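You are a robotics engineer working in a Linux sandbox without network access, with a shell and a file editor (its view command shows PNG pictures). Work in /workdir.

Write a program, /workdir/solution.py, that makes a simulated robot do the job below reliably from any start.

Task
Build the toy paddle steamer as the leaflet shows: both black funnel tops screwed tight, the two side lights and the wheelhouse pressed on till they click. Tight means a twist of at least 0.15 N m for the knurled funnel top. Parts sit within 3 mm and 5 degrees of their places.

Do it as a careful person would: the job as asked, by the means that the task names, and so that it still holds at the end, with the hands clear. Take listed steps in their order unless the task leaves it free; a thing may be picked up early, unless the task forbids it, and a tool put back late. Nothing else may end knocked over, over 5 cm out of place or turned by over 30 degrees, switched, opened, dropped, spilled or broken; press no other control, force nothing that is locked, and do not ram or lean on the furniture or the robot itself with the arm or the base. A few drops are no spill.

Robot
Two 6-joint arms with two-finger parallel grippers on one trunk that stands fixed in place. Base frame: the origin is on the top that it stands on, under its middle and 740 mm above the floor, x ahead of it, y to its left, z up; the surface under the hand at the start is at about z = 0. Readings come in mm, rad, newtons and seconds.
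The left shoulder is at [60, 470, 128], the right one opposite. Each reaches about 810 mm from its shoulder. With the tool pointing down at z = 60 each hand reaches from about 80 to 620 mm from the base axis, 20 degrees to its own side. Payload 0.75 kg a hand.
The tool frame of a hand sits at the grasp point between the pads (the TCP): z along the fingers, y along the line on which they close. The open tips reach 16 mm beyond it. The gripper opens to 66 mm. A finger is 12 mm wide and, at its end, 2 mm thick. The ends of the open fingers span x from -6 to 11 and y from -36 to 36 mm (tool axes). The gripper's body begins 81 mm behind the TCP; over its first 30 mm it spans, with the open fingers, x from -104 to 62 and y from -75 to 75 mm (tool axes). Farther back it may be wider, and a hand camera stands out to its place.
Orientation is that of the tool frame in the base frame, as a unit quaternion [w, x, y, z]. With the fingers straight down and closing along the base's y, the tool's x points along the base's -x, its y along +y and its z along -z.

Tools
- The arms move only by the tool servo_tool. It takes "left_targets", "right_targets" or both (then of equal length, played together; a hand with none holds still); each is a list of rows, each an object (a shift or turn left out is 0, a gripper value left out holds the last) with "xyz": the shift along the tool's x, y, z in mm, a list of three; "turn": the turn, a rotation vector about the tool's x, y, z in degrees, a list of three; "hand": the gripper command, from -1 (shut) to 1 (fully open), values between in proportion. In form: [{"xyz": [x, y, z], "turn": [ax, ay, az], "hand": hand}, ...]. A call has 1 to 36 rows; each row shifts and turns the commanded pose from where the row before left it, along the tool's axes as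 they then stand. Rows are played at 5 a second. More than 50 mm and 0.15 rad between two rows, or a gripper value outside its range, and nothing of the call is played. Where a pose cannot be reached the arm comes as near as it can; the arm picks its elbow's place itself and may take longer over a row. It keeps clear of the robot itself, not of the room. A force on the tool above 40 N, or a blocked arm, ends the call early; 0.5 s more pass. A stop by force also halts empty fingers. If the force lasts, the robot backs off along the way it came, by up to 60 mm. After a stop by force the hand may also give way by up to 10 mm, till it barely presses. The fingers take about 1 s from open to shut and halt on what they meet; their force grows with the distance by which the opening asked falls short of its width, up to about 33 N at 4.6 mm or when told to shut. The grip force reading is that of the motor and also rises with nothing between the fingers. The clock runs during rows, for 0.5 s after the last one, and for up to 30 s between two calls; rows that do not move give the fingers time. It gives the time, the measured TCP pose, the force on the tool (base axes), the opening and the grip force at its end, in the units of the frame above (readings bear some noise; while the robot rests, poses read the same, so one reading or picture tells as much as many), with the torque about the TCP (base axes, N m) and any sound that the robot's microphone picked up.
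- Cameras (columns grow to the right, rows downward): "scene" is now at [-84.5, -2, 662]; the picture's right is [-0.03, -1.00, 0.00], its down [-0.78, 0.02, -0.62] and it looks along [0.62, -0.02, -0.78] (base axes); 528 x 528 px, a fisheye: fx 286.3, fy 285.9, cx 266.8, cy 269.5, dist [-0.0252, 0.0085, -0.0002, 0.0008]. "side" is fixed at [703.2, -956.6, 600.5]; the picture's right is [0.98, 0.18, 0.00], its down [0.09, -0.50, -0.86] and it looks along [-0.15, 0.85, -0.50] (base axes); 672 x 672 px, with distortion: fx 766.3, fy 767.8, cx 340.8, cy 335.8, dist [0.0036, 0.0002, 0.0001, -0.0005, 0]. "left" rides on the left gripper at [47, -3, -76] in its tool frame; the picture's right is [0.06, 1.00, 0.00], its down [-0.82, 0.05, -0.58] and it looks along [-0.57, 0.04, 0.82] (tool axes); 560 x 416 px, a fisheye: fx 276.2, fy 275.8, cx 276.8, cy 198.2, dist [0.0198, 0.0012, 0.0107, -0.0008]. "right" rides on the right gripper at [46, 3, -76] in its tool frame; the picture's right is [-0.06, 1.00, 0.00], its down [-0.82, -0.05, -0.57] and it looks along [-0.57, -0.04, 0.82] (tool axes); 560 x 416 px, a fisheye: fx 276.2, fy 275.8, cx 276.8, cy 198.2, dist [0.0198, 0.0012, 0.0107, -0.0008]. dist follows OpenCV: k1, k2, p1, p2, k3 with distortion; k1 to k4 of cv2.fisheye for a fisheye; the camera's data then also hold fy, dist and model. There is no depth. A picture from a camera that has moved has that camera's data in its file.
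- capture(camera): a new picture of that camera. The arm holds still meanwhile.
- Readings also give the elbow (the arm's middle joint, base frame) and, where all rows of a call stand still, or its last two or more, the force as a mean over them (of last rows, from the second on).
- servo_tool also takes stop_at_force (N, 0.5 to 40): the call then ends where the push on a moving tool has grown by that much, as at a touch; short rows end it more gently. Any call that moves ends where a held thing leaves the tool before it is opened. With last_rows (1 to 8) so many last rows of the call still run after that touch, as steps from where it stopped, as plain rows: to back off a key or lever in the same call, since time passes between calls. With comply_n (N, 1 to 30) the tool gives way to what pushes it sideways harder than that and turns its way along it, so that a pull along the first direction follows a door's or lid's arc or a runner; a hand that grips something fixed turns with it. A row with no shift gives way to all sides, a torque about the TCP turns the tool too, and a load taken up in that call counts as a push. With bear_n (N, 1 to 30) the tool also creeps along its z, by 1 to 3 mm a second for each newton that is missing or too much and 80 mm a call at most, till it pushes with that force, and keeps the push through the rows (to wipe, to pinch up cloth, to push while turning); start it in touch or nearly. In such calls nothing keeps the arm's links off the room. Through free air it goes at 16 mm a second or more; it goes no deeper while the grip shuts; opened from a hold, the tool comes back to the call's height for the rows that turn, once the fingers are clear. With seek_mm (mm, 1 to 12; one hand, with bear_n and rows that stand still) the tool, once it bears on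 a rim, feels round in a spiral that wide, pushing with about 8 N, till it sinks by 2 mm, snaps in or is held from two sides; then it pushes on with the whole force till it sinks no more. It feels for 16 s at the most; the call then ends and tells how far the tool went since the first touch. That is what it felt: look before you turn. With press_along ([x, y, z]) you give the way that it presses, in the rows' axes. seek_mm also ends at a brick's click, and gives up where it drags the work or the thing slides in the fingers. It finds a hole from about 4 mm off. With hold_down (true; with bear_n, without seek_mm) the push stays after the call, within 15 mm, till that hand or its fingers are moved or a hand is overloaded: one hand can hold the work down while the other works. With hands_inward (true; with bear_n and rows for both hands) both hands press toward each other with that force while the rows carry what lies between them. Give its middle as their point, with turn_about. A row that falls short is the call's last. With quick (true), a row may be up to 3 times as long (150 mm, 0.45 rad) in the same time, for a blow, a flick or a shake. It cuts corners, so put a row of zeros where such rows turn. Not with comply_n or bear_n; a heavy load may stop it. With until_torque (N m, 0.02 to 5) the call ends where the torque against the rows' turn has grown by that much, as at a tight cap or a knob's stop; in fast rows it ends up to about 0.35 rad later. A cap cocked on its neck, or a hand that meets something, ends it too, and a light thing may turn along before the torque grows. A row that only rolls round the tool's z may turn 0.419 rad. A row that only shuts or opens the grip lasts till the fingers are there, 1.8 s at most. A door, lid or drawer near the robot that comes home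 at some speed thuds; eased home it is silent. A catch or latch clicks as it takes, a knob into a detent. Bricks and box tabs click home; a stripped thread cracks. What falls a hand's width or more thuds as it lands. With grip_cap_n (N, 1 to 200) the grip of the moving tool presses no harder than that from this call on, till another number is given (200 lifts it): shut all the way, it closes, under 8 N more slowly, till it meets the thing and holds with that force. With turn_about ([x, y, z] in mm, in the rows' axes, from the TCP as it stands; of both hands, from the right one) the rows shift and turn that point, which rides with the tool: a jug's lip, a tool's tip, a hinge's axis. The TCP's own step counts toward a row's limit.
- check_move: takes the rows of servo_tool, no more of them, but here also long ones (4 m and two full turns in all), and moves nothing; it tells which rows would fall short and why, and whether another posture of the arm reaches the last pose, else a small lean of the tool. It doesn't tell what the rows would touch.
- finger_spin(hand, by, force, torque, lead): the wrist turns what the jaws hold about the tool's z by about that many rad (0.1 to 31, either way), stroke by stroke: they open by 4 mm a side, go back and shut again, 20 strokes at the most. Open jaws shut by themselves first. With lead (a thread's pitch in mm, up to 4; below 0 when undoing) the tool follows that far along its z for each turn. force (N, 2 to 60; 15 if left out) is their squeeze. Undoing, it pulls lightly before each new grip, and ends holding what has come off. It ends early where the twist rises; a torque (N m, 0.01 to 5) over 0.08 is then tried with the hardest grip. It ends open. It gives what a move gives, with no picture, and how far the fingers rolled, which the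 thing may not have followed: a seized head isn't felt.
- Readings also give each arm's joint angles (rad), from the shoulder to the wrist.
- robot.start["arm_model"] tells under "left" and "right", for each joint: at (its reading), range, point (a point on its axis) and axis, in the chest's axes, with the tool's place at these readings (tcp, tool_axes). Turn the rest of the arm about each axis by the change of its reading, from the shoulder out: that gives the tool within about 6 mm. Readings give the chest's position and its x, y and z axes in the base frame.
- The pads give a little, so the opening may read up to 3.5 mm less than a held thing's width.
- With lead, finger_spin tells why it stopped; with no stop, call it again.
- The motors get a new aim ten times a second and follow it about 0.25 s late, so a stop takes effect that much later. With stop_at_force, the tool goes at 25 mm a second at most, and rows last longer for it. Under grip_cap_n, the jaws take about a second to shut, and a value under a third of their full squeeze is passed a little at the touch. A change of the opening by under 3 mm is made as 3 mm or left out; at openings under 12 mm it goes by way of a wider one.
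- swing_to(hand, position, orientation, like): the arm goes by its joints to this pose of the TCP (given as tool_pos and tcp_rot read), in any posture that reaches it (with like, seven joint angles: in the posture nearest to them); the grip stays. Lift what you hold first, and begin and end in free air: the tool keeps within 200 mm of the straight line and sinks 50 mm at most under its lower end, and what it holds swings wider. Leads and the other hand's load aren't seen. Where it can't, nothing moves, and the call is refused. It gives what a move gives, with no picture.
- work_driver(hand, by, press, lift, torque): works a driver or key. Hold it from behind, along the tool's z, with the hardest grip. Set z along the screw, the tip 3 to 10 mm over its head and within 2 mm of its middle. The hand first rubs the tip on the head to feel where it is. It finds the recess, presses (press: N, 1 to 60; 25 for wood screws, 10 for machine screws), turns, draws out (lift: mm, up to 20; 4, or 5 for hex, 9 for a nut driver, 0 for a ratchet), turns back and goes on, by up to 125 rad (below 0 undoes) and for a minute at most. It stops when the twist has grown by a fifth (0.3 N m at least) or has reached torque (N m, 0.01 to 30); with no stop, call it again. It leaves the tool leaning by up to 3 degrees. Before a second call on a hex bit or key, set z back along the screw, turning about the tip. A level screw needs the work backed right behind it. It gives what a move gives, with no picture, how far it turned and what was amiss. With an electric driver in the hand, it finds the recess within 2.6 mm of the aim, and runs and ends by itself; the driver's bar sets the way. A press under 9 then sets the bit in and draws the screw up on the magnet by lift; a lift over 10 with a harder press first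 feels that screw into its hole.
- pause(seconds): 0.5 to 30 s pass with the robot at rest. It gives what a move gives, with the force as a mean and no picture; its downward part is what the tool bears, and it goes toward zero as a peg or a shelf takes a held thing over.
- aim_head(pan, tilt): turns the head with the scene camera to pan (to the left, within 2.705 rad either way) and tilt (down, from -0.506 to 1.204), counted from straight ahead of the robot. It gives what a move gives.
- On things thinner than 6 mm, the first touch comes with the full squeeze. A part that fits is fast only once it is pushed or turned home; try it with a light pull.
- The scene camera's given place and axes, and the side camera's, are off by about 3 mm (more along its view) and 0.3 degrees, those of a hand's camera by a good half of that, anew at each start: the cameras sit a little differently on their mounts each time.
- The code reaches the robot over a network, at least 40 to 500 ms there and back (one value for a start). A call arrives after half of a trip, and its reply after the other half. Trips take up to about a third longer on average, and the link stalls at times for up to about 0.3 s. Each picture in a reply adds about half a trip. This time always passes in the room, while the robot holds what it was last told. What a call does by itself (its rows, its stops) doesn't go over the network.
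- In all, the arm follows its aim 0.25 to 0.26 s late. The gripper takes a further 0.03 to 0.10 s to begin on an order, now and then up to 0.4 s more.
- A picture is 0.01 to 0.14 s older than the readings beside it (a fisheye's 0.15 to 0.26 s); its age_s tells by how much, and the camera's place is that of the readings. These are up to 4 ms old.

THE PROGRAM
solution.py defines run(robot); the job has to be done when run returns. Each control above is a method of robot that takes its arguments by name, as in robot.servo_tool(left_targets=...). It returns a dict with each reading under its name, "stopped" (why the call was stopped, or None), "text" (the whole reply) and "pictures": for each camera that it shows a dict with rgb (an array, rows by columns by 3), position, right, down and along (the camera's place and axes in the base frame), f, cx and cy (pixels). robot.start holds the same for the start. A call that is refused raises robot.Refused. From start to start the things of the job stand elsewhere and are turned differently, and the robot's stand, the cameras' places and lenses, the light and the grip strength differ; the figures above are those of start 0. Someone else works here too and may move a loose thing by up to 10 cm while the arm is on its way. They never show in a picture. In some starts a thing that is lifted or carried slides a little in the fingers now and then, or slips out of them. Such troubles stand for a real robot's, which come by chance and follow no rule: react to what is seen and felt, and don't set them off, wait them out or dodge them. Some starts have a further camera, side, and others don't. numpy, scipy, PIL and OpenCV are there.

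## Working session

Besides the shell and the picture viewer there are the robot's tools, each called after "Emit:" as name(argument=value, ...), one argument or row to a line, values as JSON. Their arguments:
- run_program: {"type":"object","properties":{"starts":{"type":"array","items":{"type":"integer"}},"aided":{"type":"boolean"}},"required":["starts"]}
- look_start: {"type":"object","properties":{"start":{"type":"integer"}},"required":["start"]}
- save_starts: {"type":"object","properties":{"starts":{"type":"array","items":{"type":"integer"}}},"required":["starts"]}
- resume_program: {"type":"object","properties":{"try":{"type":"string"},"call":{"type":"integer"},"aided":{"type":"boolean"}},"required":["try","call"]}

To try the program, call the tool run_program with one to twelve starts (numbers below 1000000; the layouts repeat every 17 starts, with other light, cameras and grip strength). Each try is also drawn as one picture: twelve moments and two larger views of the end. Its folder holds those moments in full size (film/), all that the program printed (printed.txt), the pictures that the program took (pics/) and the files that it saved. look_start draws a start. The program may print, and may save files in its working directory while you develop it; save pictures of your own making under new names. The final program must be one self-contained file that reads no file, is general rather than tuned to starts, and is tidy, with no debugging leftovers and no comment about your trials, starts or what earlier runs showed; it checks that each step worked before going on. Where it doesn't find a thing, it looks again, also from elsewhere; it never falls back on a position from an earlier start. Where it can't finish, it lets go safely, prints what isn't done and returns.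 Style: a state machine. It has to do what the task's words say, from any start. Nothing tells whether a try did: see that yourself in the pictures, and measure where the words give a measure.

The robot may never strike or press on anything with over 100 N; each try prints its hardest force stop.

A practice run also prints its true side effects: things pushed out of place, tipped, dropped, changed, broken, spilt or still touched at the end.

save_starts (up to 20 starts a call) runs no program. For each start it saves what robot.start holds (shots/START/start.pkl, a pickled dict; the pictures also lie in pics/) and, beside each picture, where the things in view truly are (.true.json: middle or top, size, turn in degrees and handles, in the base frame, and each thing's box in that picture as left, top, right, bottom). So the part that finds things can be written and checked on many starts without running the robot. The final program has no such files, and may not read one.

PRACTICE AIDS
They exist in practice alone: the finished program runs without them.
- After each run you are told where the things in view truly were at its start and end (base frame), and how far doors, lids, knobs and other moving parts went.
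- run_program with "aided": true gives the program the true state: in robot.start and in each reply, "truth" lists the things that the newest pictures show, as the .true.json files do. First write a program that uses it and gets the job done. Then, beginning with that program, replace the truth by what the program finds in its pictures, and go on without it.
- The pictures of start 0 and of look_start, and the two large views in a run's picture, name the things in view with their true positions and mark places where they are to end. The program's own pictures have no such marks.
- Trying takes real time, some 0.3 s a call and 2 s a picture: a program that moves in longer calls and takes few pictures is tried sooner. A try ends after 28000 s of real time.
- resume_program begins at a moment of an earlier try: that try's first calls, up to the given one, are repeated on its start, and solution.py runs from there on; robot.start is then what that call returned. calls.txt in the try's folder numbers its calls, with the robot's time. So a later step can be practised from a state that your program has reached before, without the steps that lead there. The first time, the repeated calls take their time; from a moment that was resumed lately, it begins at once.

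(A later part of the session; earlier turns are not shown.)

```bash
cd /workdir; cat src/j_plan.py src/k_harbour.py
```

```text
# ---------------------------------------------------------------------------
# Planning: postures, paths, grips and places to set things down
# ---------------------------------------------------------------------------

HAND_RADII = BALLS[:, 3] + np.interp(-BALLS[:, 2], (-5, 80), (0, 4))
BODY_RADII = np.r_[HAND_RADII, LINK_RADII]
PARKED = solve(pose((300, 0, 110)) @ DOWN)
LIFT, DRAW_IN = np.array([0, -1, 0, 0, 1, 0]), np.array([0, -1, 1, 0, 0, 0])
ASCENTS, DETOURS = (0, 35, 70, 110, 160), np.array([(0, 0), (0.15, 0), (0, 0.35), (0.2, 0.5), (0.4, 0.8)])
SPARE_TO_TAKE, SPARE_TO_LEAVE = 10.0, 8.0
WORST_COST, RESTAGING_COST = 9.0, 3.5


def opened(width, spare):
    return np.minimum(width + spare, FULL_OPENING)


def awkwardness(arm, q, care=0):
    """How little the arm likes these postures; infinite where it cannot take them.

    Work that needs care is best done upright, with no load on the soft roll joint of the forearm.
    """
    lean = np.arccos(np.clip(-chain(q + arm.joints.offset)[6][..., 2, 2], -1, 1))
    cost = ((np.maximum(0.8 - q[..., 2], 0) / 0.25) ** 2 + (0.6 + care) * q[..., 3] ** 2 + (q[..., 5] / 3) ** 2
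            + (np.maximum(0.7 - q[..., 4], 0) / 0.3) ** 2 + (np.maximum(q[..., 4] - 1.9, 0) / 0.15) ** 2
            + (np.maximum(np.abs(q[..., 5]) - 2.6, 0) / 0.2) ** 2 + (1.8 + care / 2) * lean ** 2)
    return np.where(arm.leeway(q) > 0, cost, np.inf)


def crowding(gap):
    """The cost of the gaps that the balls of a hand leave; they may graze, but not cut in."""
    graze = np.maximum(0.8 - gap.min(-1), 0)
    return np.where(graze < 2, np.minimum(0.25 * np.exp(-np.maximum(gap, 0) / 2.5).sum(-1), 4) + 3 * graze, np.inf)


def densely(corners, spacing=7.0):
    """Postures along straight lines between the corners, about so many mm apart."""
    legs = [np.linspace(a, b, 2 + int(norm((b - a) * (600, 600, 400, 250, 250, 120)) / spacing))[1:]
            for a, b in zip(corners, corners[1:])]
    return np.vstack([corners[0]] + legs)


def ascent(arm, q, height):
    """Postures that raise the tool straight up, and lean it outward where the arm would not reach."""
    T = arm.frames(q)[2]
    axis = unit(np.cross(T[:3, 3] - arm.shoulder[:3, 3], UP))
    heights, leans = np.meshgrid(np.linspace(0, height, 1 + int(np.ceil(height / 15))), np.arange(0, 1, 0.02), indexing="ij")
    options = arm.angles(nudged(T, np.concatenate([heights[..., None] * UP, leans[..., None] * axis], -1)))
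    able = options[..., 2] > min(0.7, q[2]) - 0.01
    postures = options[np.arange(len(options)), able.argmax(1)]
    return np.vstack([q, postures[(arm.leeway(postures) > 0) & able.any(1)]])


class Carry:
    """How to take a thing, and where to set it down on the way if it cannot go straight to its seat."""

    def __init__(self, arm, thing, costs, onward, stop=None):
        total = costs + onward
        same, number = np.unravel_index(total.argmin(), total.shape)
        self.arm, self.thing, self.stop, self.cost = arm, thing, stop, total.min()
        self.grip, self.width = thing.kind.same[same] @ thing.kind.grips[number], thing.kind.widths[number]


class Planner:
    """Chooses the cheapest moves; when restless, as after a failure, it blurs the costs to find others."""

    def __init__(self, world):
        self.world = world
        self.restless, self.random = 0, np.random.default_rng(0)

    def balls(self, arm, q, opening):
        return np.concatenate([apply(arm.frames(q)[2], hand_centres(opening)), arm.link_centres(q)], -2)

    def gaps(self, centres, radii, placed, most=12.0):
        return np.minimum(gaps(placed, centres, radii, most), centres[..., 2] - radii)

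    def rate(self, arm, stages, widths, spare, placed, care=0):
        """The cost of each of many moves through the stages; they grip at the first, and look from the last."""
        q = arm.angles(np.array(stages))
        cost = awkwardness(arm, q, care).max(0)
        able = cost < WORST_COST
        q, widths = q[:, able], np.broadcast_to(widths, cost.shape)[able]
        centres = np.concatenate([self.balls(arm, q, opened(widths, spare)), self.balls(arm, q[:1], widths)])
        cost[able] += crowding(self.gaps(centres, BODY_RADII, placed).min(0))
        sight = apply(stages[-1][able], np.linspace(arm.mount[:3, 3], TIP, 10)[:-1])
        cost[able] += 0.2 * (12 - np.maximum(gaps(placed, sight, 0, 12.0).min(-1), 0))
        return np.where(able, cost + self.restless * self.random.random(cost.shape) ** 0.3, np.inf)

    def rate_visits(self, arm, thing, tools, widths, spare, rise, care):
        """The cost of backing off from each tool pose, and of rising from it."""
        stages = [tools, backed(tools, 20), backed(tools, thing.kind.hover), raised(tools, rise / 2), raised(tools, rise)]
        return self.rate(arm, stages, widths, spare, self.world.placed(thing), care)

    def grip_costs(self, arm, thing, T, spare, rise, care=0, tilt=np.eye(4)):
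        """The costs of a thing's grips when it is at a pose, for each of its poses that look the same."""
        kind = thing.kind
        own = gaps([(kind.shape, np.eye(4))], apply(kind.grips, hand_centres(opened(kind.widths, spare))), HAND_RADII)
        tools = (T @ kind.same @ tilt)[:, None] @ kind.grips
        costs = self.rate_visits(arm, thing, tools, kind.widths, spare, rise, care)
        return costs + np.where(own.min(1) > 1, kind.dislikes / 2, np.inf)

    def rise(self, thing):
        """How far a thing has to be lifted to be clear of whatever it lies in."""
        heights = np.arange(0, 150, 5.0)
        points = apply(raised(thing.pose(), heights), thing.kind.probes)
        near = gaps(self.world.placed(thing), points, 0).min(1) < 9
        return max(25.0, heights[near].max(initial=0) + 5)

    def seat_costs(self, arm, step):
        """The least cost of seating a step's part, for each of its grips."""
        thing, seat = self.world.things[step.part], self.world.seat(step)
        costs = np.min([self.grip_costs(arm, thing, raised(seat, drop), SPARE_TO_LEAVE, step.slide + 12 - drop, step.care).min(0)
                        + drop / 8 for drop in {0, step.drop / 2, step.drop}], 0)
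        return np.where((thing.kind.grips[:, 2, 2] < -0.999) | (step.fastening != SCREWED), costs, np.inf)

    def stops(self, thing):
        """Poses in which a thing could be set down for a new grip: near either arm, and between them."""
        x, y = grid(np.arange(330, 620, 20), np.arange(-700, 701, 20))
        reach = np.array([np.hypot(x - arm.shoulder[0, 3], y - arm.shoulder[1, 3]) for arm in self.world.arms])
        way = np.hypot(x - thing.pose()[0, 3], y - thing.pose()[1, 3])
        found = []
        for rest in thing.kind.rests:
            for yaw in [0] if thing.kind.round and rest[2, 2] > 0.5 else rad(np.arange(0, 360, 45)):
                poses = pose(np.c_[x, y, 0 * x]) @ turn(2, yaw) @ rest
                probes = thing.kind.probes[::1 + len(thing.kind.probes) // 25]
                room = gaps(self.world.placed(thing), apply(poses, probes), 0, 60.0).min(1)
                for unhandy in (*np.abs(reach - 400), reach.max(0)):
                    cost = np.where(room > 20, 0.3 * unhandy + 0.05 * way - room, np.inf)
                    found += [poses[cost.argmin()]] * bool(cost.min() < np.inf)
        return found

    def carry(self, step):
        """The first leg of the cheapest way to bring a step's part to its seat; None if there is none."""
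        arms, thing = self.world.arms, self.world.things[step.part]
        here = [self.grip_costs(arm, thing, thing.pose(), SPARE_TO_TAKE, self.rise(thing)) for arm in arms]
        seat = np.array([self.seat_costs(arm, step) for arm in arms])
        options = [Carry(arm, thing, here[n], seat[n]) for n, arm in enumerate(arms)]
        stands_alone = thing.kind != MAST and thing.parent is None
        if min(option.cost for option in options) > RESTAGING_COST + 1 and seat.min() < np.inf and stands_alone:
            stops = self.stops(thing)
            leaving = np.array([[np.min([self.grip_costs(arm, thing, stop, SPARE_TO_LEAVE, 25, 0, tilt).min(0) + cost
                                         for tilt, cost in thing.kind.landings(stop)], 0) for arm in arms] for stop in stops])
            taking = np.array([[self.grip_costs(arm, thing, stop, SPARE_TO_TAKE, 25).min(0) for arm in arms] for stop in stops])
            onward = (taking + seat).min((1, 2))
            onward = np.minimum(onward, ((taking[:, None] + leaving).min((2, 3)) + onward).min(1) + RESTAGING_COST)
            options += [Carry(arm, thing, here[n], leaving[k, n] + onward[k] + RESTAGING_COST, stop)
                        for k, stop in enumerate(stops) for n, arm in enumerate(arms)]
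        best = min(options, key=lambda option: option.cost)
        return best if best.cost < np.inf else None

    def placings(self, arm, goals, rise, care):
        """Of goals for the held thing, each a pose, a tilt from it and a cost, the few that suit the hand best."""
        thing = arm.held
        options = [(T @ same, tilt, cost) for T, tilt, cost in goals for same in thing.kind.same]
        poses, tilts, costs = map(np.array, zip(*options))
        costs = costs + self.rate_visits(arm, thing, poses @ tilts @ inverse(thing.local), arm.width, SPARE_TO_LEAVE, rise, care)
        return [(poses[k], tilts[k]) for k in np.argsort(costs)[:6] if costs[k] < np.inf]

    def viewpoint(self, point, distance, tried=(), arms=None):
        """An arm and a tool pose for a clear look at a point, unlike the camera places already tried."""
        best = np.inf, None, None
        placed = self.world.placed()
        for arm in arms or self.world.arms:
            swing, lean, far = grid(rad(np.arange(-60, 61, 20)), rad(np.arange(0, 56, 9)), distance * np.array([1, 1.3]))
            azimuth = heading(point - arm.shoulder[:3, 3]) + swing
            tools = backed(pose(point) @ turn(2, azimuth) @ turn(1, -lean) @ DOWN, far)
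            q = arm.angles(tools)
            eyes = (tools @ arm.camera.local)[:, :3, 3]
            cost = awkwardness(arm, q) + far / distance
            cost += np.where(self.gaps(self.balls(arm, q, FULL_OPENING), BODY_RADII, placed, 25.0).min(1) > 20, 0, np.inf)
            for eye in tried:
                cost += 4 * np.exp(-(np.linalg.norm(eyes - eye, axis=1) / 70) ** 2)
            for k in np.flatnonzero(cost < np.inf):
                sight = point - eyes[k]
                cost[k] += 3 * (Hits(placed, eyes[k], unit(sight)[None]).depth[0] < norm(sight) - 40)
            if cost.min() < best[0]:
                best = cost.min(), arm, tools[cost.argmin()]
        return best[1:]

    def peek(self, arm, over):
        """A tool pose near one over the boat, from which the held part hides less of the boat."""
        world, thing = self.world, arm.held
        shift, spin = grid(np.arange(-80, 81, 20.0), np.arange(-0.9, 1, 0.3))
        twists = np.c_[np.outer(shift, world.hull.pose()[:3, 1]), np.outer(spin, UP)]
        stages = [nudged(over, share * twists) for share in (0.5, 1)]
        placed = world.placed(thing)
        cost = 0.3 * self.rate(arm, stages, arm.width, 0, placed) + np.abs(shift) / 150 + np.abs(spin) / 3
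        room = gaps(placed, apply(np.array(stages) @ thing.local, thing.kind.probes), 0).min((0, 2))
        points = apply(inverse(stages[-1] @ arm.mount) @ world.hull.pose(), HULL.probes)
        rays = unit(points).reshape(-1, 3)
        near = [(shape, inverse(arm.camera.pose()) @ T) for shape, T in [thing.placed()] + arm.placed()[3:]]
        shown = (Hits(near, np.zeros(3), rays).body < 0) & (rays[:, 2] > 0.7) & (np.abs(rays[:, 1]) < 0.62)
        worth = (shown.reshape(len(shift), -1) / (points ** 2).sum(2)).sum(1)
        return stages[-1][np.where(room > 6, cost - np.log(worth + 1e-6), np.inf).argmin()]

    def path(self, arm, goal, opening):
        """Postures, one for each row, that take an arm and its load to a goal; slow where it is tight."""
        world = self.world
        load = [arm.held] if arm.held else []
        placed = world.placed(*load) + world.other(arm).placed()
        floor = 40 if world.things["mast"].found else 100
        radii = np.r_[BODY_RADII, np.full(sum(len(thing.kind.probes) for thing in load), 2.0)]
        lowest = np.where(radii > 30, 0, radii + floor)
        best = -np.inf, None
        for up, down, detour in sorted(zip(*grid(ASCENTS, ASCENTS, range(len(DETOURS)))), key=lambda k: np.dot(k, (1, 1, 60))):
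            up, down = (densely(ascent(arm, q, height)) for q, height in ((arm.q, up), (goal, down)))
            aside = np.clip(np.array([up[-1], down[-1]]) + DETOURS[detour] @ [LIFT, DRAW_IN], LOWEST - 0.05, HIGHEST)
            q = np.vstack([up, densely([up[-1], *aside, down[-1]]), down[::-1]])
            tools = arm.frames(q)[2]
            centres = np.concatenate([self.balls(arm, q, opening)]
                                     + [apply(tools @ thing.local, thing.kind.probes) for thing in load], 1)
            clear = gaps(placed, centres, radii, 60.0).min(1)
            gap = np.minimum(clear, (centres[..., 2] - lowest).min(1))
            steps = np.linalg.norm(np.diff(centres, axis=0), axis=2).max(1)
            way = np.r_[0, np.cumsum(steps)]
            needed = np.minimum(18, np.minimum(gap[0] + 0.15 * way, gap[-1] + 0.15 * (way[-1] - way)) - 2.5)
            upright = np.r_[:len(up), -len(down):0]
            needed[upright] = np.minimum(needed[upright], 4)
            margin = (gap - needed).min()
            if margin > best[0] and clear.min() > min(3, clear[0], clear[-1]) - 2.5:
                best = margin, q, tools, steps / (9 + 0.6 * np.maximum(gap[1:], 0))
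            if best[0] >= 0:
                break
        if best[0] < -12:
            return None
        _, q, tools, rows = best
        turns = np.linalg.norm(rotvec(tools[1:, :3, :3] @ np.swapaxes(tools[:-1, :3, :3], 1, 2)), axis=1)
        clock = np.r_[0, np.cumsum(np.maximum(rows, turns / 0.125) + 1e-6)]
        ticks = np.linspace(0, clock[-1], 2 + int(clock[-1]))[1:]
        return np.array([np.interp(ticks, clock, angles) for angles in q.T]).T


# ---------------------------------------------------------------------------
# Where the hull should lie for the arms to work on it, and how to move it there
# ---------------------------------------------------------------------------

STATION_SPACING = np.array([12, 12, rad(6)])
MOVING_COST, TOWING_HEIGHT = 2.5, 16.0


def footprint():
    half = np.array([(-153, 0), (-153, 24), (-143, 42), (-88, 50), (80, 50), (117, 43), (140, 33), (165, 16), (175, 0)])
    side = np.vstack([np.linspace(a, b, 2 + int(norm(b - a) / 14)) for a, b in zip(half, half[1:])])
    return np.pad(np.unique(mirrored(side), axis=0), ((0, 0), (0, 1)))


FOOTPRINT = footprint()


class Harbour:
    """The free table round the hull."""

    def __init__(self, world):
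        self.world = world
        self.now = station(world.hull.pose())
        xs, ys = np.arange(0, 900, 3), np.arange(-750, 751, 3)
        points = np.stack(grid(xs, ys, (3, 16, 30)), -1).reshape(len(xs), len(ys), 3, 3)
        self.free = gaps(world.placed(*world.family(world.hull)), points.astype(float), 0).min(2)

    def room(self, stations):
        cells = np.rint((apply(station_poses(stations), FOOTPRINT)[..., :2] + (0, 750)) / 3).astype(int)
        cells = np.clip(cells, 0, np.subtract(self.free.shape, 1))
        return self.free[cells[..., 0], cells[..., 1]].min(-1)

    def hindrance(self, arm, points, leans):
        """How much the furniture is in the way of an arm that reaches for each point."""
        _, first, back = np.unique(points[:, :2] // 20 @ (1000, 1), return_index=True, return_inverse=True)
        points, leans = points[first], leans[first]
        tools = pose(points) @ turn(2, heading(points - arm.shoulder[:3, 3])) @ turn(1, -leans) @ DOWN
        furniture = [thing.placed() for thing in self.world.known() if thing.kind in FURNITURE]
        gap = gaps(furniture, arm.link_centres(arm.angles(tools)), LINK_RADII).min(1)
        return np.clip(4 - gap / 3, 0, 14)[back]

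    def step_costs(self, stations, step):
        """About how hard a step is with the hull at each station, by how far the hand would have to lean."""
        world, thing = self.world, self.world.things[step.part]
        pinch = (thing.kind.grips[thing.kind.dislikes.argmin()] @ pose((PAD_MIDDLE, 0, 13)))[:3, 3]
        seated = apply(inverse(world.hull.pose()) @ world.seat(step), pinch)
        points = apply(station_poses(stations), seated[None])[:, 0]
        wrist_height = seated[2] + max(step.slide + 12, HULL.hover) + 85
        upright_reach = np.sqrt(588 ** 2 - wrist_height ** 2) - 15 * (step.fastening == SCREWED)
        costs = []
        for arm in world.arms:
            out = points - arm.shoulder[:3, 3]
            beyond = np.maximum(np.hypot(out[:, 0], out[:, 1]) - upright_reach, 0)
            share = np.abs(np.cos(heading(out) - stations[:, 2])) if thing.kind.large else 1
            cost = (beyond / {SCREWED: 5, PRESSED: 60}.get(step.fastening, 10 + 85 * share)) ** 2
            foreign = thing.found and thing.pose()[1, 3] * arm.side < 0
            costs.append(cost + self.hindrance(arm, points + 13 * UP, np.minimum(beyond / HAND, 1))
                         + foreign * RESTAGING_COST * (10 if thing.kind is MAST else 2))
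        return np.min(costs, 0)

    def costs(self, stations, steps):
        """The steps of the present stage count in full, the next one most."""
        stage = HULL_STEPS if steps[0] in HULL_STEPS else TOPSIDE_STEPS
        costs = [self.step_costs(stations, step) for step in steps]
        return 0.3 * costs[0] + sum(np.minimum(cost, 14) if step in stage else 0.15 * np.minimum(cost, 6)
                                    for step, cost in zip(steps, costs))

    def course(self, steps):
        """Hull poses that lead to a much better station for the steps; None if there is none."""
        if self.costs(self.now[None], steps)[0] < MOVING_COST:
            return None
        spans = [np.arange(round((low - at) / spacing), round((high - at) / spacing) + 1) for at, spacing, low, high
                 in zip(self.now, STATION_SPACING, (min(230, self.now[0]), min(-360, self.now[1])),
                        (max(620, self.now[0]), max(360, self.now[1])))]
        cells = np.stack(grid(*spans, np.arange(60)), -1)
        stations = self.now + cells * STATION_SPACING
        room = np.concatenate([self.room(part) for part in np.array_split(stations, 20)])
        start = np.abs(cells).sum(1).argmin()
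        passable = room > min(4, room[start] - 1)
        numbers = np.where(passable, np.arange(len(cells)), -1).reshape(len(spans[0]), len(spans[1]), 60)
        numbers = np.pad(numbers, ((1, 1), (1, 1), (0, 0)), constant_values=-1)
        toll = 1 + (np.maximum(16 - room, 0) / 4) ** 2
        edges = []
        for move in np.stack(grid(*[(-1, 0, 1)] * 3), -1)[:13]:
            others = np.roll(numbers, move, (0, 1, 2))
            a, b = (v[(numbers >= 0) & (others >= 0)] for v in (numbers, others))
            edges.append((norm(move * STATION_SPACING * (1, 1, 150)) * (toll[a] + toll[b]) / 2, a, b))
        lengths, a, b = map(np.concatenate, zip(*edges))
        graph = coo_matrix((lengths, (a, b)), shape=(len(cells), len(cells)))
        ways, before = dijkstra(graph, directed=False, indices=start, return_predecessors=True)
        ends = np.flatnonzero(ways < np.inf)
        costs = self.costs(stations[ends], steps) + ways[ends] / 500 + MOVING_COST * (ends != start)
        route = [ends[costs.argmin()]]
        while route[-1] != start:
            route.append(before[route[-1]])
        if len(route) == 1:
            return None
        course = stations[route[::-1]]
        course[:, 2] = np.unwrap(course[:, 2])
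        for _ in range(6):
            smooth = (course[:-2] + 2 * course[1:-1] + course[2:]) / 4
            better = self.room(smooth) >= np.minimum(self.room(course[1:-1]), 12)
            course[1:-1][better] = smooth[better]
        return station_poses(course)

    def towing(self, planner, course):
        """The grip that can follow the course farthest, and the part of the course that it follows."""
        world = self.world
        thing, others = world.hull, world.placed(*world.family(world.hull))
        best = np.inf, None, None
        for arm in world.arms:
            costs = planner.grip_costs(arm, thing, thing.pose(), SPARE_TO_TAKE, 25)[0]
            able = np.flatnonzero(costs < np.inf)
            tools = course[:, None] @ thing.kind.grips[able]
            along = planner.rate(arm, [tools, raised(tools, TOWING_HEIGHT)], thing.kind.widths[able], SPARE_TO_LEAVE, others)
            leaving = awkwardness(arm, arm.angles(backed(tools, HULL.hover)))
            left = np.arange(len(course))[::-1, None]
            totals = np.maximum(np.maximum.accumulate(along), leaving) + 0.4 * left + 3 * (left > 0)
            totals[:2] = np.inf
            onward = np.full(len(costs), np.inf)
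            onward[able] = totals.min(0)
            carry = Carry(arm, thing, costs[None], onward)
            if carry.cost < best[0]:
                best = carry.cost, carry, course[:1 + totals[:, (costs + onward)[able].argmin()].argmin()]
        return best[1:]
```

```bash
cd /workdir; cat src/l_drive.py
```

```text
# ---------------------------------------------------------------------------
# Moving an arm whose joints sag and stick
# ---------------------------------------------------------------------------

MOST_ROWS = 36
LIGHT_GRIP, FULL_GRIP = 16, 200
SNUG_TWIST, TIGHT_TWIST = 0.09, 0.22


class Setback(Exception):
    """Something did not go as planned; the job takes stock and tries again."""


class NoPath(Setback):
    pass


def play(q):
    """How far each joint may stay behind its aim before it moves; more where it bears more."""
    reach = np.linalg.norm(chain(q)[6][..., :2, 3], axis=-1)
    return (np.multiply.outer(np.maximum(reach - 300, 0), [0, 0.0275, 0.013, 0, 0, 0]) + [5.7, 6, 4.5, 1.5, 1.5, 2.5]) / 1000


def sag(q):
    """How far the aim has to lead the joints for the arm's own weight."""
    return play(q) * [0, -1, -1, 0, 0, 0] + [0, -0.007, -0.0045, 0, 0.001, 0]


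def rows_through(aims):
    """Rows for servo_tool that lead through joint angles, split where they would be too long."""
    poses = chain(aims)[6]
    rows = []
    for k, move in enumerate(inverse(poses[:-1]) @ poses[1:]):
        count = 1 + int(max(norm(move[:3, 3]) / 47, norm(rotvec(move[:3, :3])) / 0.14))
        part = chain(np.linspace(aims[k], aims[k + 1], count + 1))[6]
        rows += [{"xyz": T[:3, 3].tolist(), "turn": np.degrees(rotvec(T[:3, :3])).tolist()}
                 for T in inverse(part[:-1]) @ part[1:]]
    return rows


class Drive:
    """Commands one arm. A joint follows its aim with a bias, and with some play on each change of direction."""

    def __init__(self, robot, world, arm):
        self.robot, self.world, self.arm = robot, world, arm
        self.aim, self.bias, self.edge = arm.q, np.zeros(6), np.zeros(6)
        self.heard, self.drags = "", []

    def call(self, control, **arguments):
        try:
            reply = getattr(self.robot, control)(**arguments)
        except self.robot.Refused as refusal:
            raise Setback(str(refusal))
        for arm in self.world.arms:
            arm.note(reply)
        self.heard += str(reply.get("heard", ""))
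        return reply

    def servo(self, rows, **options):
        """Plays rows; the aim is lost where they are stopped or fall short."""
        for first in range(0, len(rows), MOST_ROWS):
            reply = self.call("servo_tool", **{self.arm.name + "_targets": rows[first:first + MOST_ROWS]}, **options)
            if reply["stopped"] or "out of reach" in reply["text"]:
                self.fix_aim()
                if reply["stopped"] or len(rows) > 4:
                    raise Setback(reply["stopped"] or "out of reach")
        return reply

    def command(self, aims, opening=None, **options):
        rows = rows_through(np.vstack([self.aim, aims]))
        if opening is not None:
            rows[0]["hand"] = 2 * float(opening) / FULL_OPENING - 1
        self.aim = aims[-1]
        self.servo(rows, **options)

    def fingers(self, opening, force=FULL_GRIP):
        self.servo([{"hand": 2 * float(opening) / FULL_OPENING - 1}], grip_cap_n=force)

    def roll(self, angle):
        """Rolls the hand about its own axis, and tells by how much the twist exceeds that of free turning."""
        count = 1 + int(abs(angle) / 0.35)
        self.aim = self.aim + np.r_[np.zeros(5), angle]
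        self.edge[5] = np.sign(angle)
        reply = self.servo([{"turn": [0, 0, float(np.degrees(angle / count))]}] * count)
        twist = -np.dot(reply[self.arm.name + "_torque"], self.arm.tool.pose()[:3, 2])
        excess = twist - np.median(self.drags or twist)
        if angle > 0 and excess < SNUG_TWIST:
            self.drags.append(twist)
        return excess

    def lead(self, q):
        return q + sag(q) + self.bias + self.edge * play(q)

    def learn_bias(self, gain):
        error = self.aim - self.lead(self.arm.q)
        if np.abs(error).max() > 0.07:
            self.fix_aim()
        else:
            self.bias = np.clip(self.bias + gain * error, -0.045, 0.045)

    def fix_aim(self):
        """Sets the arm's aim outright, to stay where it is; rows only ever shift the aim."""
        self.aim, self.edge = self.arm.q, np.zeros(6)
        aim = self.lead(self.arm.q)
        T = self.arm.shoulder @ chain(aim)[6]
        x, y, z, w = Rotation.from_matrix(T[:3, :3]).as_quat().tolist()
        with suppress(Setback):
            self.call("swing_to", hand=self.arm.name, position=T[:3, 3].tolist(), orientation=[w, x, y, z],
                      like=self.arm.readings)
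            self.aim = aim

    def travel(self, path, opening=None):
        """Goes through free air along postures, one for each row."""
        moves = np.diff(np.vstack([self.arm.q, path]), axis=0)
        edges = np.clip(moves / 0.02, -0.7, 0.7)
        self.edge = edges[-1]
        self.command(path + sag(path) + self.bias + edges * play(path), opening)
        self.learn_bias(0.3)

    def slide(self, T, pace=8.0, opening=None, free=True, **options):
        """Moves the tool in a straight line to a pose, by so many mm a row, as far as the arm reaches."""
        arm = self.arm
        start = arm.tool.pose()
        twist = difference(T, start)
        shares = np.linspace(0, 1, 2 + int(max(norm(twist[:3]), 100 * norm(twist[3:])) / pace))[1:]
        path = arm.angles(nudged(start, np.outer(shares, twist)))
        able = (arm.leeway(path) > min(arm.leeway(arm.q), 0) - 0.05) & (np.abs(path - arm.q).max(1) < 1.5)
        path = path[np.logical_and.accumulate(able)] if able[0] else arm.q[None]
        change = path[-1] - arm.q
        self.edge = np.where(np.abs(change) > 0.2 * play(arm.q), np.sign(change), self.edge)
        self.command(self.lead(path), opening, **options)
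        if free:
            self.learn_bias(0.5)

    def miss(self, T, point):
        """How far a point that rides with the tool is from its place at a pose; sideways counts most."""
        now = self.arm.tool.pose()
        off = apply(T, point) - apply(now, point)
        return max(norm(off[:2]), abs(off[2]) / 3, 35 * norm(difference(T, now)[3:]))

    def settle(self, T, tolerance, point=TIP, tries=6):
        """Corrects the tool's pose till it is within a tolerance; the wrist alone makes the finest moves."""
        arm = self.arm
        for attempt in range(tries):
            if self.miss(T, point) < tolerance * (1 + 0.12 * attempt):
                break
            now = arm.tool.pose()
            off = apply(T, point) - apply(now, point)
            wrist = self.jacobian(apply(now, point))[:, 3:5]
            turns = np.linalg.solve(wrist[:2].T @ wrist[:2] + 400 * np.eye(2), wrist[:2].T @ off[:2])
            twist = wrist @ turns
            rest = max(norm(off[:2] - twist[:2]), abs(off[2] - twist[2]) / 3,
                       35 * norm(difference(T, now)[3:] - twist[3:]))
            if rest < 0.85 * tolerance:
                self.command((self.aim + np.r_[0, 0, 0, turns, 0])[None])
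            else:
                self.slide(T)

    def jacobian(self, point):
        """How each joint moves a point that rides with the tool."""
        arm = self.arm
        frames = [pose(-point) @ arm.base.local @ T for T in chain(arm.q + arm.joints.offset)]
        return joint_twists(frames)

    def give(self):
        """By how many mm the tool yields to one newton from below."""
        return (self.jacobian(self.arm.tool.pose()[:3, 3])[2] ** 2 / STIFFNESS).sum()

    def push(self, point, force, rows=2):
        """Leans straight down on a point of whatever the hand touches, by aiming each joint past its place."""
        q = self.arm.q
        strain = -force * self.jacobian(point)[2] / STIFFNESS
        self.edge = np.where(np.abs(strain) > 0.2 * play(q), np.sign(strain), 0)
        self.command(np.linspace(self.aim, self.lead(q) + strain, rows + 1)[1:])
```

```bash
cd /workdir; cat src/m_job.py
```

```text
# ---------------------------------------------------------------------------
# The job: a state machine whose states are methods, each returning the next
# ---------------------------------------------------------------------------

HEAD_AIMS = [(0, 0.85), (0.45, 0.8), (-0.45, 0.8), (0, 1.1)]
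MOST_TRIES, MOST_STROKES, MOST_SETBACKS = 10, 9, 40
PITCH, STROKE, AXLE = 2.0, 2.6, np.array([0, 0, 10.0])
PECKS = [(0, 0), (0, 0), (1, 0), (-1, 0), (0, 0.8), (0, -0.8), (2, 0), (-2, 0), (0, 0)]


class Job:
    def __init__(self, robot):
        self.robot = robot
        self.world = World(robot.start)
        self.planner = Planner(self.world)
        self.drives = {arm: Drive(robot, self.world, arm) for arm in self.world.arms}
        self.todo = list(STEPS)
        self.tries = self.tows = self.strokes = self.setbacks = 0
        self.carry = self.course = None
        self.eyes = []

    def run(self, state):
        while state:
            try:
                state = state()
            except Setback:
                state = self.recover

    @property
    def step(self):
        return self.todo[0]

    @property
    def part(self):
        return self.world.things[self.step.part]

    @property
    def arm(self):
        return self.carry.arm

    @property
    def drive(self):
        return self.drives[self.arm]

    # Moving and looking

    def go(self, arm, goal, opening=None):
        """Takes an arm to a posture, after parking the other one."""
        if goal is not PARKED:
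            self.park(self.world.other(arm))
        path = self.planner.path(arm, goal, max(arm.width, opening or 0))
        if path is None:
            raise NoPath("no free path")
        self.drives[arm].travel(path, opening)

    def park(self, arm):
        if norm(arm.q - PARKED) > 0.2:
            self.go(arm, PARKED)

    def go_to(self, arm, T, opening=None):
        self.go(arm, arm.angles(T), opening)

    def look(self, arm):
        self.drives[arm].call("pause", seconds=0.5)
        view = self.world.view(arm.name, self.robot.capture(camera=arm.name)["pictures"][arm.name])
        view.take_stock(arm)
        return view

    def look_at(self, point, distance):
        """Looks at a point with an empty hand, from somewhere else than the last times."""
        arm, T = self.planner.viewpoint(point, distance, self.eyes)
        if arm is None:
            return None
        self.eyes.append((T @ arm.camera.local)[:3, 3])
        try:
            self.go_to(arm, T, FULL_OPENING)
        except NoPath:
            return None
        return self.look(arm)

    def look_around(self):
        """Parks the arms, and looks from the head for the hull and the furniture."""
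        world = self.world
        wanted = [thing for thing in world.things.values() if thing.kind in FURNITURE + (HULL,)]
        for arm in world.arms:
            self.park(arm)
        drive = self.drives[world.arms[0]]
        for pan, tilt in HEAD_AIMS:
            drive.call("aim_head", pan=pan, tilt=tilt)
            drive.call("pause", seconds=0.5)
            view = world.view("scene", self.robot.capture(camera="scene")["pictures"]["scene"])
            view.follow_all(wanted)
            world.hull.found = view.saw(world.hull)
            view.discover(wanted)
            if not world.hull.found and world.hull.pose()[:3, 3].any():
                view.hunt(world.hull)
            if all(thing.found for thing in wanted):
                break

    def search(self, wanted):
        """Looks over the table, nearest first to where the things should be, till they are all found."""
        world = self.world
        x, y = grid(np.arange(230, 680, 110), np.arange(-680, 681, 170))
        spots = np.c_[x, y, np.full(len(x), 10.0)]
        spots = spots[gaps([thing.placed() for thing in world.known() if thing.kind in (EASEL, BIN)], spots, 0) > 15]
        visited = np.zeros((0, 3))
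        for _ in range(40):
            missing = [thing for thing in wanted if not thing.found]
            if not missing:
                break
            likely = world.likely_place(missing[0])
            choices = np.vstack([likely, spots])
            visits = (np.linalg.norm(choices[:, None] - visited, axis=2) < 50).sum(1)
            visited = np.vstack([visited, choices[(np.linalg.norm(choices - likely, axis=1) + 90 * visits ** 2).argmin()]])
            self.look_at(visited[-1], 170 + 0.8 * missing[0].kind.shape.radius)

    # States

    def survey(self):
        """Lifts the hands aside, and finds everything on the table."""
        for arm, drive in self.drives.items():
            path = densely([arm.q, arm.q + 0.3 * LIFT, PARKED + 0.15 * LIFT, PARKED], 45)[1:]
            drive.travel(np.minimum(path, HIGHEST), FULL_OPENING)
            drive.fix_aim()
        self.look_around()
        if not self.world.things["easel"].found:
            return self.finish
        self.search([thing for thing in self.world.things.values() if thing.kind not in FURNITURE])
        return self.choose

    def choose(self):
        """Takes up the leaflet's next step, moving the hull first if it lies badly."""
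        world = self.world
        if not self.todo or self.tries >= MOST_TRIES:
            return self.finish
        self.tries += 1
        self.planner.restless = np.clip(self.tries - 3, 0, 3)
        if not world.hull.found:
            self.look_around()
        self.search([world.hull, self.part])
        if not (world.hull.found and self.part.found):
            return self.finish
        if self.tows < 3:
            self.course = Harbour(world).course(self.todo)
            if self.course is not None:
                return self.tow
        return self.inspect

    def tow(self):
        """Carries the hull along its course, just off the table."""
        hull = self.world.hull
        self.tows += 1
        carry, course = Harbour(self.world).towing(self.planner, self.course)
        if carry is None:
            return self.inspect
        self.carry, self.tries = carry, self.tries - 1
        arm, drive = self.arm, self.drive
        self.grasp()
        hold = inverse(arm.tool.pose()) @ hull.pose()
        hull.put(arm.tool, hold, sigmas(1, 0.01))
        tools = course @ inverse(hold)
        try:
            drive.slide(raised(arm.tool.pose(), TOWING_HEIGHT), 4)
            drive.settle(raised(tools[0], TOWING_HEIGHT), 2, tries=2)
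            drive.travel(densely([arm.q, *arm.angles(raised(tools[1:], TOWING_HEIGHT))], 14)[1:])
            drive.settle(raised(tools[-1], 6), 2, tries=2)
        finally:
            lowered = raised(arm.tool.pose(), -2 - hull.pose()[2, 3])
            hull.put(None, station_poses(station(hull.pose())), sigmas((6, 6, 0.3), (0.003, 0.003, 0.1)))
            drive.slide(lowered, 3, free=False)
        self.let_go()
        self.look(arm)
        return self.choose

    def inspect(self):
        """Has a good look at the part, and plans how to carry it."""
        part = self.part
        view = self.look_at(apply(part.pose(), part.kind.shape.centre), 120 + 0.7 * part.kind.shape.radius)
        if view and part.found:
            view.reconsider(part)
        if not (view and view.saw(part)):
            part.found = part.found and self.tries % 3 != 0
            return self.choose
        self.carry = self.planner.carry(self.step)
        return self.take if self.carry else self.choose

    def grasp(self):
        """Closes the hand on the thing to be carried, if it is still where it was."""
        arm, drive, carry, thing = self.arm, self.drive, self.carry, self.carry.thing
        planned = thing.pose() @ carry.grip
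        self.go_to(arm, backed(planned, thing.kind.hover), FULL_OPENING)
        seen = self.look(arm).saw(thing)
        twist = difference(thing.pose() @ carry.grip, planned)
        if not seen or norm(twist[:3]) > 12 or norm(twist[3:]) > 0.2:
            raise Setback("the thing is not where it was")
        target = thing.pose() @ carry.grip
        drive.slide(backed(target, 18), opening=opened(carry.width, SPARE_TO_TAKE))
        drive.settle(backed(target, 18), 1.5)
        drive.slide(target, 5)
        drive.settle(target, 0.9, tries=4)
        if drive.miss(target, TIP) > 3.5:
            raise Setback("the hand does not get to the thing")
        drive.fingers(0)
        if abs(arm.width + 1.5 - carry.width) > 4.5:
            raise Setback("the fingers did not close on the thing")

    def take(self):
        """Picks the part up."""
        arm, part = self.arm, self.part
        rise = self.planner.rise(part)
        self.grasp()
        if part.rides_on(self.world.hull):
            return self.wind_back
        hold = inverse(arm.tool.pose()) @ part.pose()
        pinch = apply(hold @ self.carry.grip, TIP)
        part.put(arm.tool, pose((0, -pinch[1], 0)) @ hold, sigmas((1, 0.4, 1), 0.025))
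        arm.held = part
        self.drive.slide(raised(arm.tool.pose(), rise))
        self.check_hold(1)
        return self.insert if self.carry.stop is None else self.set_down

    def bring(self, goals, rise, care=0):
        """Carries the held part to hang over one of its goals, and returns that goal's pose and tilt."""
        arm = self.arm
        for goal, tilt in self.planner.placings(arm, goals, rise, care):
            with suppress(NoPath):
                self.go_to(arm, raised(goal @ tilt, rise) @ inverse(arm.held.local))
                return goal, tilt
        raise Setback("the part cannot be placed with this grip")

    def check_hold(self, doubt):
        """Looks at the held part, which may have slid down or swung round in the fingers."""
        arm, part = self.arm, self.arm.held
        if arm.width < self.carry.width - 6:
            raise Setback("the part has left the fingers")
        part.loosen(doubt * sigmas((0.3, 0.1, 0.3), (0.005, 0.03, 0.005)))
        part.loosen(doubt * sigmas((0, 0, 0.6), 0), arm.tool.pose()[:3, :3].T)
        return self.look(arm)

    def let_go(self):
        arm = self.arm
        self.drive.fingers(opened(arm.width + 1.5, SPARE_TO_LEAVE))
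        arm.held = None
        self.drive.slide(backed(arm.tool.pose(), self.carry.thing.kind.hover), 7)

    def set_down(self):
        """Sets the part down on the table, to take it again with a better grip."""
        arm, part = self.arm, self.part
        stops = [(stop, 2 * RESTAGING_COST) for stop in self.planner.stops(part)]
        stops += [(self.carry.stop, 0)] * (self.carry.stop is not None)
        goal, tilt = self.bring([(stop, tilt, cost + extra) for stop, cost in stops
                                 for tilt, extra in part.kind.landings(stop)], 25)
        self.check_hold(1)
        tool = goal @ tilt @ inverse(part.local)
        self.drive.slide(raised(tool, 5))
        self.drive.settle(raised(tool, 5), 1.5, tries=2)
        self.drive.slide(raised(tool, -1.5), 3, free=False)
        part.put(None, goal, resting_sigmas(part.kind, goal, 3))
        self.let_go()
        self.look(arm)
        return self.choose

    def insert(self):
        """Lowers the part to its seat; where it lands on a rim, it is lifted and tried a little to one side."""
        drive, step = self.drive, self.step
        seat = self.world.seat(step)
        goals = [(raised(seat, drop), UPRIGHT, drop / 8) for drop in sorted({0, step.drop / 2, step.drop})]
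        goal, _ = self.bring(goals, step.slide + 14, step.care)
        self.drop = goal[2, 3] - seat[2, 3]
        self.fit = inverse(seat) @ raised(goal, -self.drop)
        end = step.slide - 3 if step.fastening else self.drop
        rim = step.slide
        for number, peck in enumerate(PECKS):
            self.line_up(rim, peck, 0.3 if number else 1)
            if self.lower(rim, end):
                return {PRESSED: self.press, SCREWED: self.start_thread}.get(step.fastening, self.release)
            rim = min(self.height(), step.slide)
            drive.slide(raised(self.arm.tool.pose(), rim + 6 - self.height()), free=False)
        raise Setback("the part does not go in")

    def tool_at(self, height):
        """The tool's pose with the held part so far above its seat."""
        return raised(self.world.seat(self.step) @ self.fit, height) @ inverse(self.part.local)

    def height(self):
        return self.part.pose()[2, 3] - self.world.seat(self.step)[2, 3]

    def find_boat(self):
        """Swings a large part aside for a look at the boat that it hides."""
        over = self.tool_at(self.step.slide + 14)
        self.drive.slide(over)
        self.drive.slide(self.planner.peek(self.arm, over), 12)
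        seen = self.look(self.arm).saw(self.world.hull)
        self.drive.slide(over, 12)
        return seen

    def line_up(self, rim, peck, doubt):
        """Looks and corrects, till the part hangs just over the rim that it has to pass.

        A peck shifts it along the line of sight, where the camera tells least, and across it.
        """
        drive, hull, hidden = self.drive, self.world.hull, self.part.kind.large
        seen = hidden and (rim < self.step.slide - 6 or self.find_boat())
        for _ in range(4):
            seen = self.check_hold(doubt).saw(hull) or hidden and seen
            foot, doubt = self.part.local[:3, 3], 0.3
            if not seen or drive.miss(self.tool_at(self.height()), foot) > 25:
                raise Setback("the boat is not where it was")
            if drive.miss(self.tool_at(rim + 6), foot) < 2.5:
                break
            drive.settle(self.tool_at(max(rim + 6, self.height() - 15)), 1.5, foot, 2)
            drive.settle(self.tool_at(rim + 6), 1.5, foot, 3)
        sight = heading((self.part.pose() - self.arm.camera.pose())[:3, 3])
        target = pose(apply(turn(2, sight), (*peck, 0))) @ self.tool_at(rim + 2.5)
        drive.slide(target)
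        drive.settle(target, 0.5, foot)
        if drive.miss(target, foot) > 3:
            raise Setback("the hand does not get to the seat")

    def lower(self, rim, end):
        """Follows the part down to a height; False if it sticks on the way."""
        drive = self.drive
        home = end + np.clip((self.step.slide - end) / 3, 1.5, 3)
        wanted = max(rim - 5, end - 1.5)
        drive.slide(raised(self.arm.tool.pose(), wanted - self.height()), 3, free=False)
        while True:
            if self.height() > max(wanted + 3, end + 1.5):
                drive.push(self.part.pose()[:3, 3], 5)
            if self.height() > max(wanted + 3, home):
                return False
            if self.height() < home:
                return True
            wanted = max(end - 1.5, self.height() - np.clip(10 * drive.give(), 6, 20))
            drive.slide(self.tool_at(wanted), 5, free=False)

    def press(self):
        """Presses the part on, harder and harder, till it clicks."""
        drive = self.drive
        drive.heard = ""
        for force in (6, 11, 16, 20, 24, 28, 32, 35):
            drive.push(self.part.pose()[:3, 3], force)
            clicked = "snap" in drive.heard or "click" in drive.heard
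            if clicked or norm((self.part.pose() - self.world.seat(self.step))[:2, 3]) > 5:
                break
        drive.push(self.part.pose()[:3, 3], 1)
        if not clicked:
            raise Setback("the part does not click")
        return self.release

    def start_thread(self):
        """Gives the top its first turn; from then on it is a part of the boat."""
        arm, drive, part = self.arm, self.drive, self.part
        drive.push(part.pose()[:3, 3], 5)
        drive.roll(np.clip(STROKE - arm.q[5], 0.1, 1))
        part.put(self.world.hull, raised(self.step.seat, self.height()), sigmas((0.3, 0.3, 1), 0.003))
        arm.held = None
        return self.wind_back

    def wind_back(self):
        """Opens the fingers, rolls back, and takes the top lightly about its middle."""
        arm, drive, part, hull = self.arm, self.drive, self.part, self.world.hull
        self.strokes += 1
        if self.strokes % MOST_STROKES == 0:
            raise Setback("the top does not get tight")
        drive.push(part.pose()[:3, 3], 0)
        drive.fingers(opened(self.carry.width, SPARE_TO_TAKE))
        drive.roll(-STROKE - 0.1 - arm.q[5])
        drive.roll(0.1)
        hull.loosen(sigmas((1.5, 1.5, 0), (0, 0, 0.02)))
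        part.loosen(sigmas((0, 0, 0.7), 0))
        view = self.look(arm)
        target = pose(part.pose()[:3, 3] + 16 * UP) @ turn(2, heading(-arm.tool.pose()[:3, 0])) @ DOWN
        if not (view.saw(part) or view.saw(hull)) or drive.miss(target, AXLE) > 6:
            raise Setback("the top is not between the fingers")
        drive.settle(target, 0.7, AXLE, 4)
        drive.fingers(0, LIGHT_GRIP)
        return self.screw

    def screw(self):
        """Turns the top down by one stroke, in short pieces near its seat, where the light grip slips."""
        arm, drive, part = self.arm, self.drive, self.part
        drive.push(part.pose()[:3, 3], 3)
        while arm.q[5] < STROKE - 0.2:
            angle = np.clip(min(2 * np.pi * (self.height() - 1.2) / PITCH, STROKE - arm.q[5]), 0.25, 1.3)
            if abs(arm.width + 1 - self.carry.width) > 3:
                raise Setback("the fingers are not on the top")
            if drive.roll(angle) > SNUG_TWIST:
                return self.tighten
            part.local = raised(part.local, -PITCH * angle / (2 * np.pi))
        return self.wind_back

    def tighten(self):
        """Grips the top hard, leans on it so that the boat stays put, and turns it till the twist is enough."""
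        drive = self.drive
        drive.fingers(0)
        drive.push(self.part.pose()[:3, 3], 10)
        for _ in range(12):
            twist = drive.roll(0.025)
            if twist > TIGHT_TWIST:
                break
        if twist < TIGHT_TWIST:
            return self.wind_back
        drive.push(self.part.pose()[:3, 3], 0)
        if self.height() > 2.5:
            raise Setback("the top binds above its seat")
        return self.release

    def release(self):
        """Lets go of the part at its seat."""
        step = self.step
        self.part.put(self.world.things[step.base], step.seat @ self.fit,
                      sigmas(0.3, 0.003) if step.fastening else sigmas((1, 1, 3), 0.025))
        self.world.hull.loosen(sigmas((2, 2, 0), (0, 0, 0.02)))
        self.let_go()
        return self.verify

    def verify(self):
        """Looks whether the part sits right; if it does not, it counts as a loose thing again."""
        world, part, step = self.world, self.part, self.step
        view = self.look(self.arm)
        for _ in range(3):
            if step.fastening or view and view.saw(part) and view.saw(world.hull) and world.seated(step):
                part.put(part.parent, step.seat @ self.fit, sigmas((0.4, 0.4, 0.3), 0.004))
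                self.todo.pop(0)
                self.tries = self.tows = self.strokes = 0
                self.eyes = []
                return self.choose
            part.loosen(sigmas((1, 1, 3), 0.03))
            view = self.look_at(apply(part.pose(), part.kind.shape.centre), 110 + 0.5 * part.kind.shape.radius)
        part.put(None, part.pose(), sigmas(2, 0.03))
        part.found = bool(view and view.saw(part))
        return self.choose

    def recover(self):
        """Gets the hand clear after a setback; a part that it still holds is tried again, or else set down."""
        self.setbacks += 1
        if self.setbacks > MOST_SETBACKS:
            return self.finish
        if self.carry is None:
            return self.choose
        world, arm, part = self.world, self.arm, self.arm.held
        if part and arm.width < self.carry.width - 6:
            part.put(None, part.pose(), 0)
            part.found, arm.held = False, None
        if arm.held is None:
            if arm.width < FULL_OPENING - 1:
                self.let_go()
            return self.choose
        self.tries += 1
        self.drive.slide(raised(arm.tool.pose(), self.planner.rise(part)), 5)
        if not self.look(arm).saw(world.hull):
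            self.look_around()
        return self.insert if self.carry.stop is None and self.tries % 3 and world.hull.found else self.set_down

    def finish(self):
        """Sets down what is still held, takes the hands away, and tells what is left undone."""
        if self.carry and self.arm.held:
            with suppress(Setback):
                self.set_down()
        for arm in self.world.arms:
            with suppress(Setback):
                self.park(arm)
        if self.todo:
            print("Not done:", ", ".join(step.part for step in self.todo))


def run(robot):
    job = Job(robot)
    job.run(job.survey)
```

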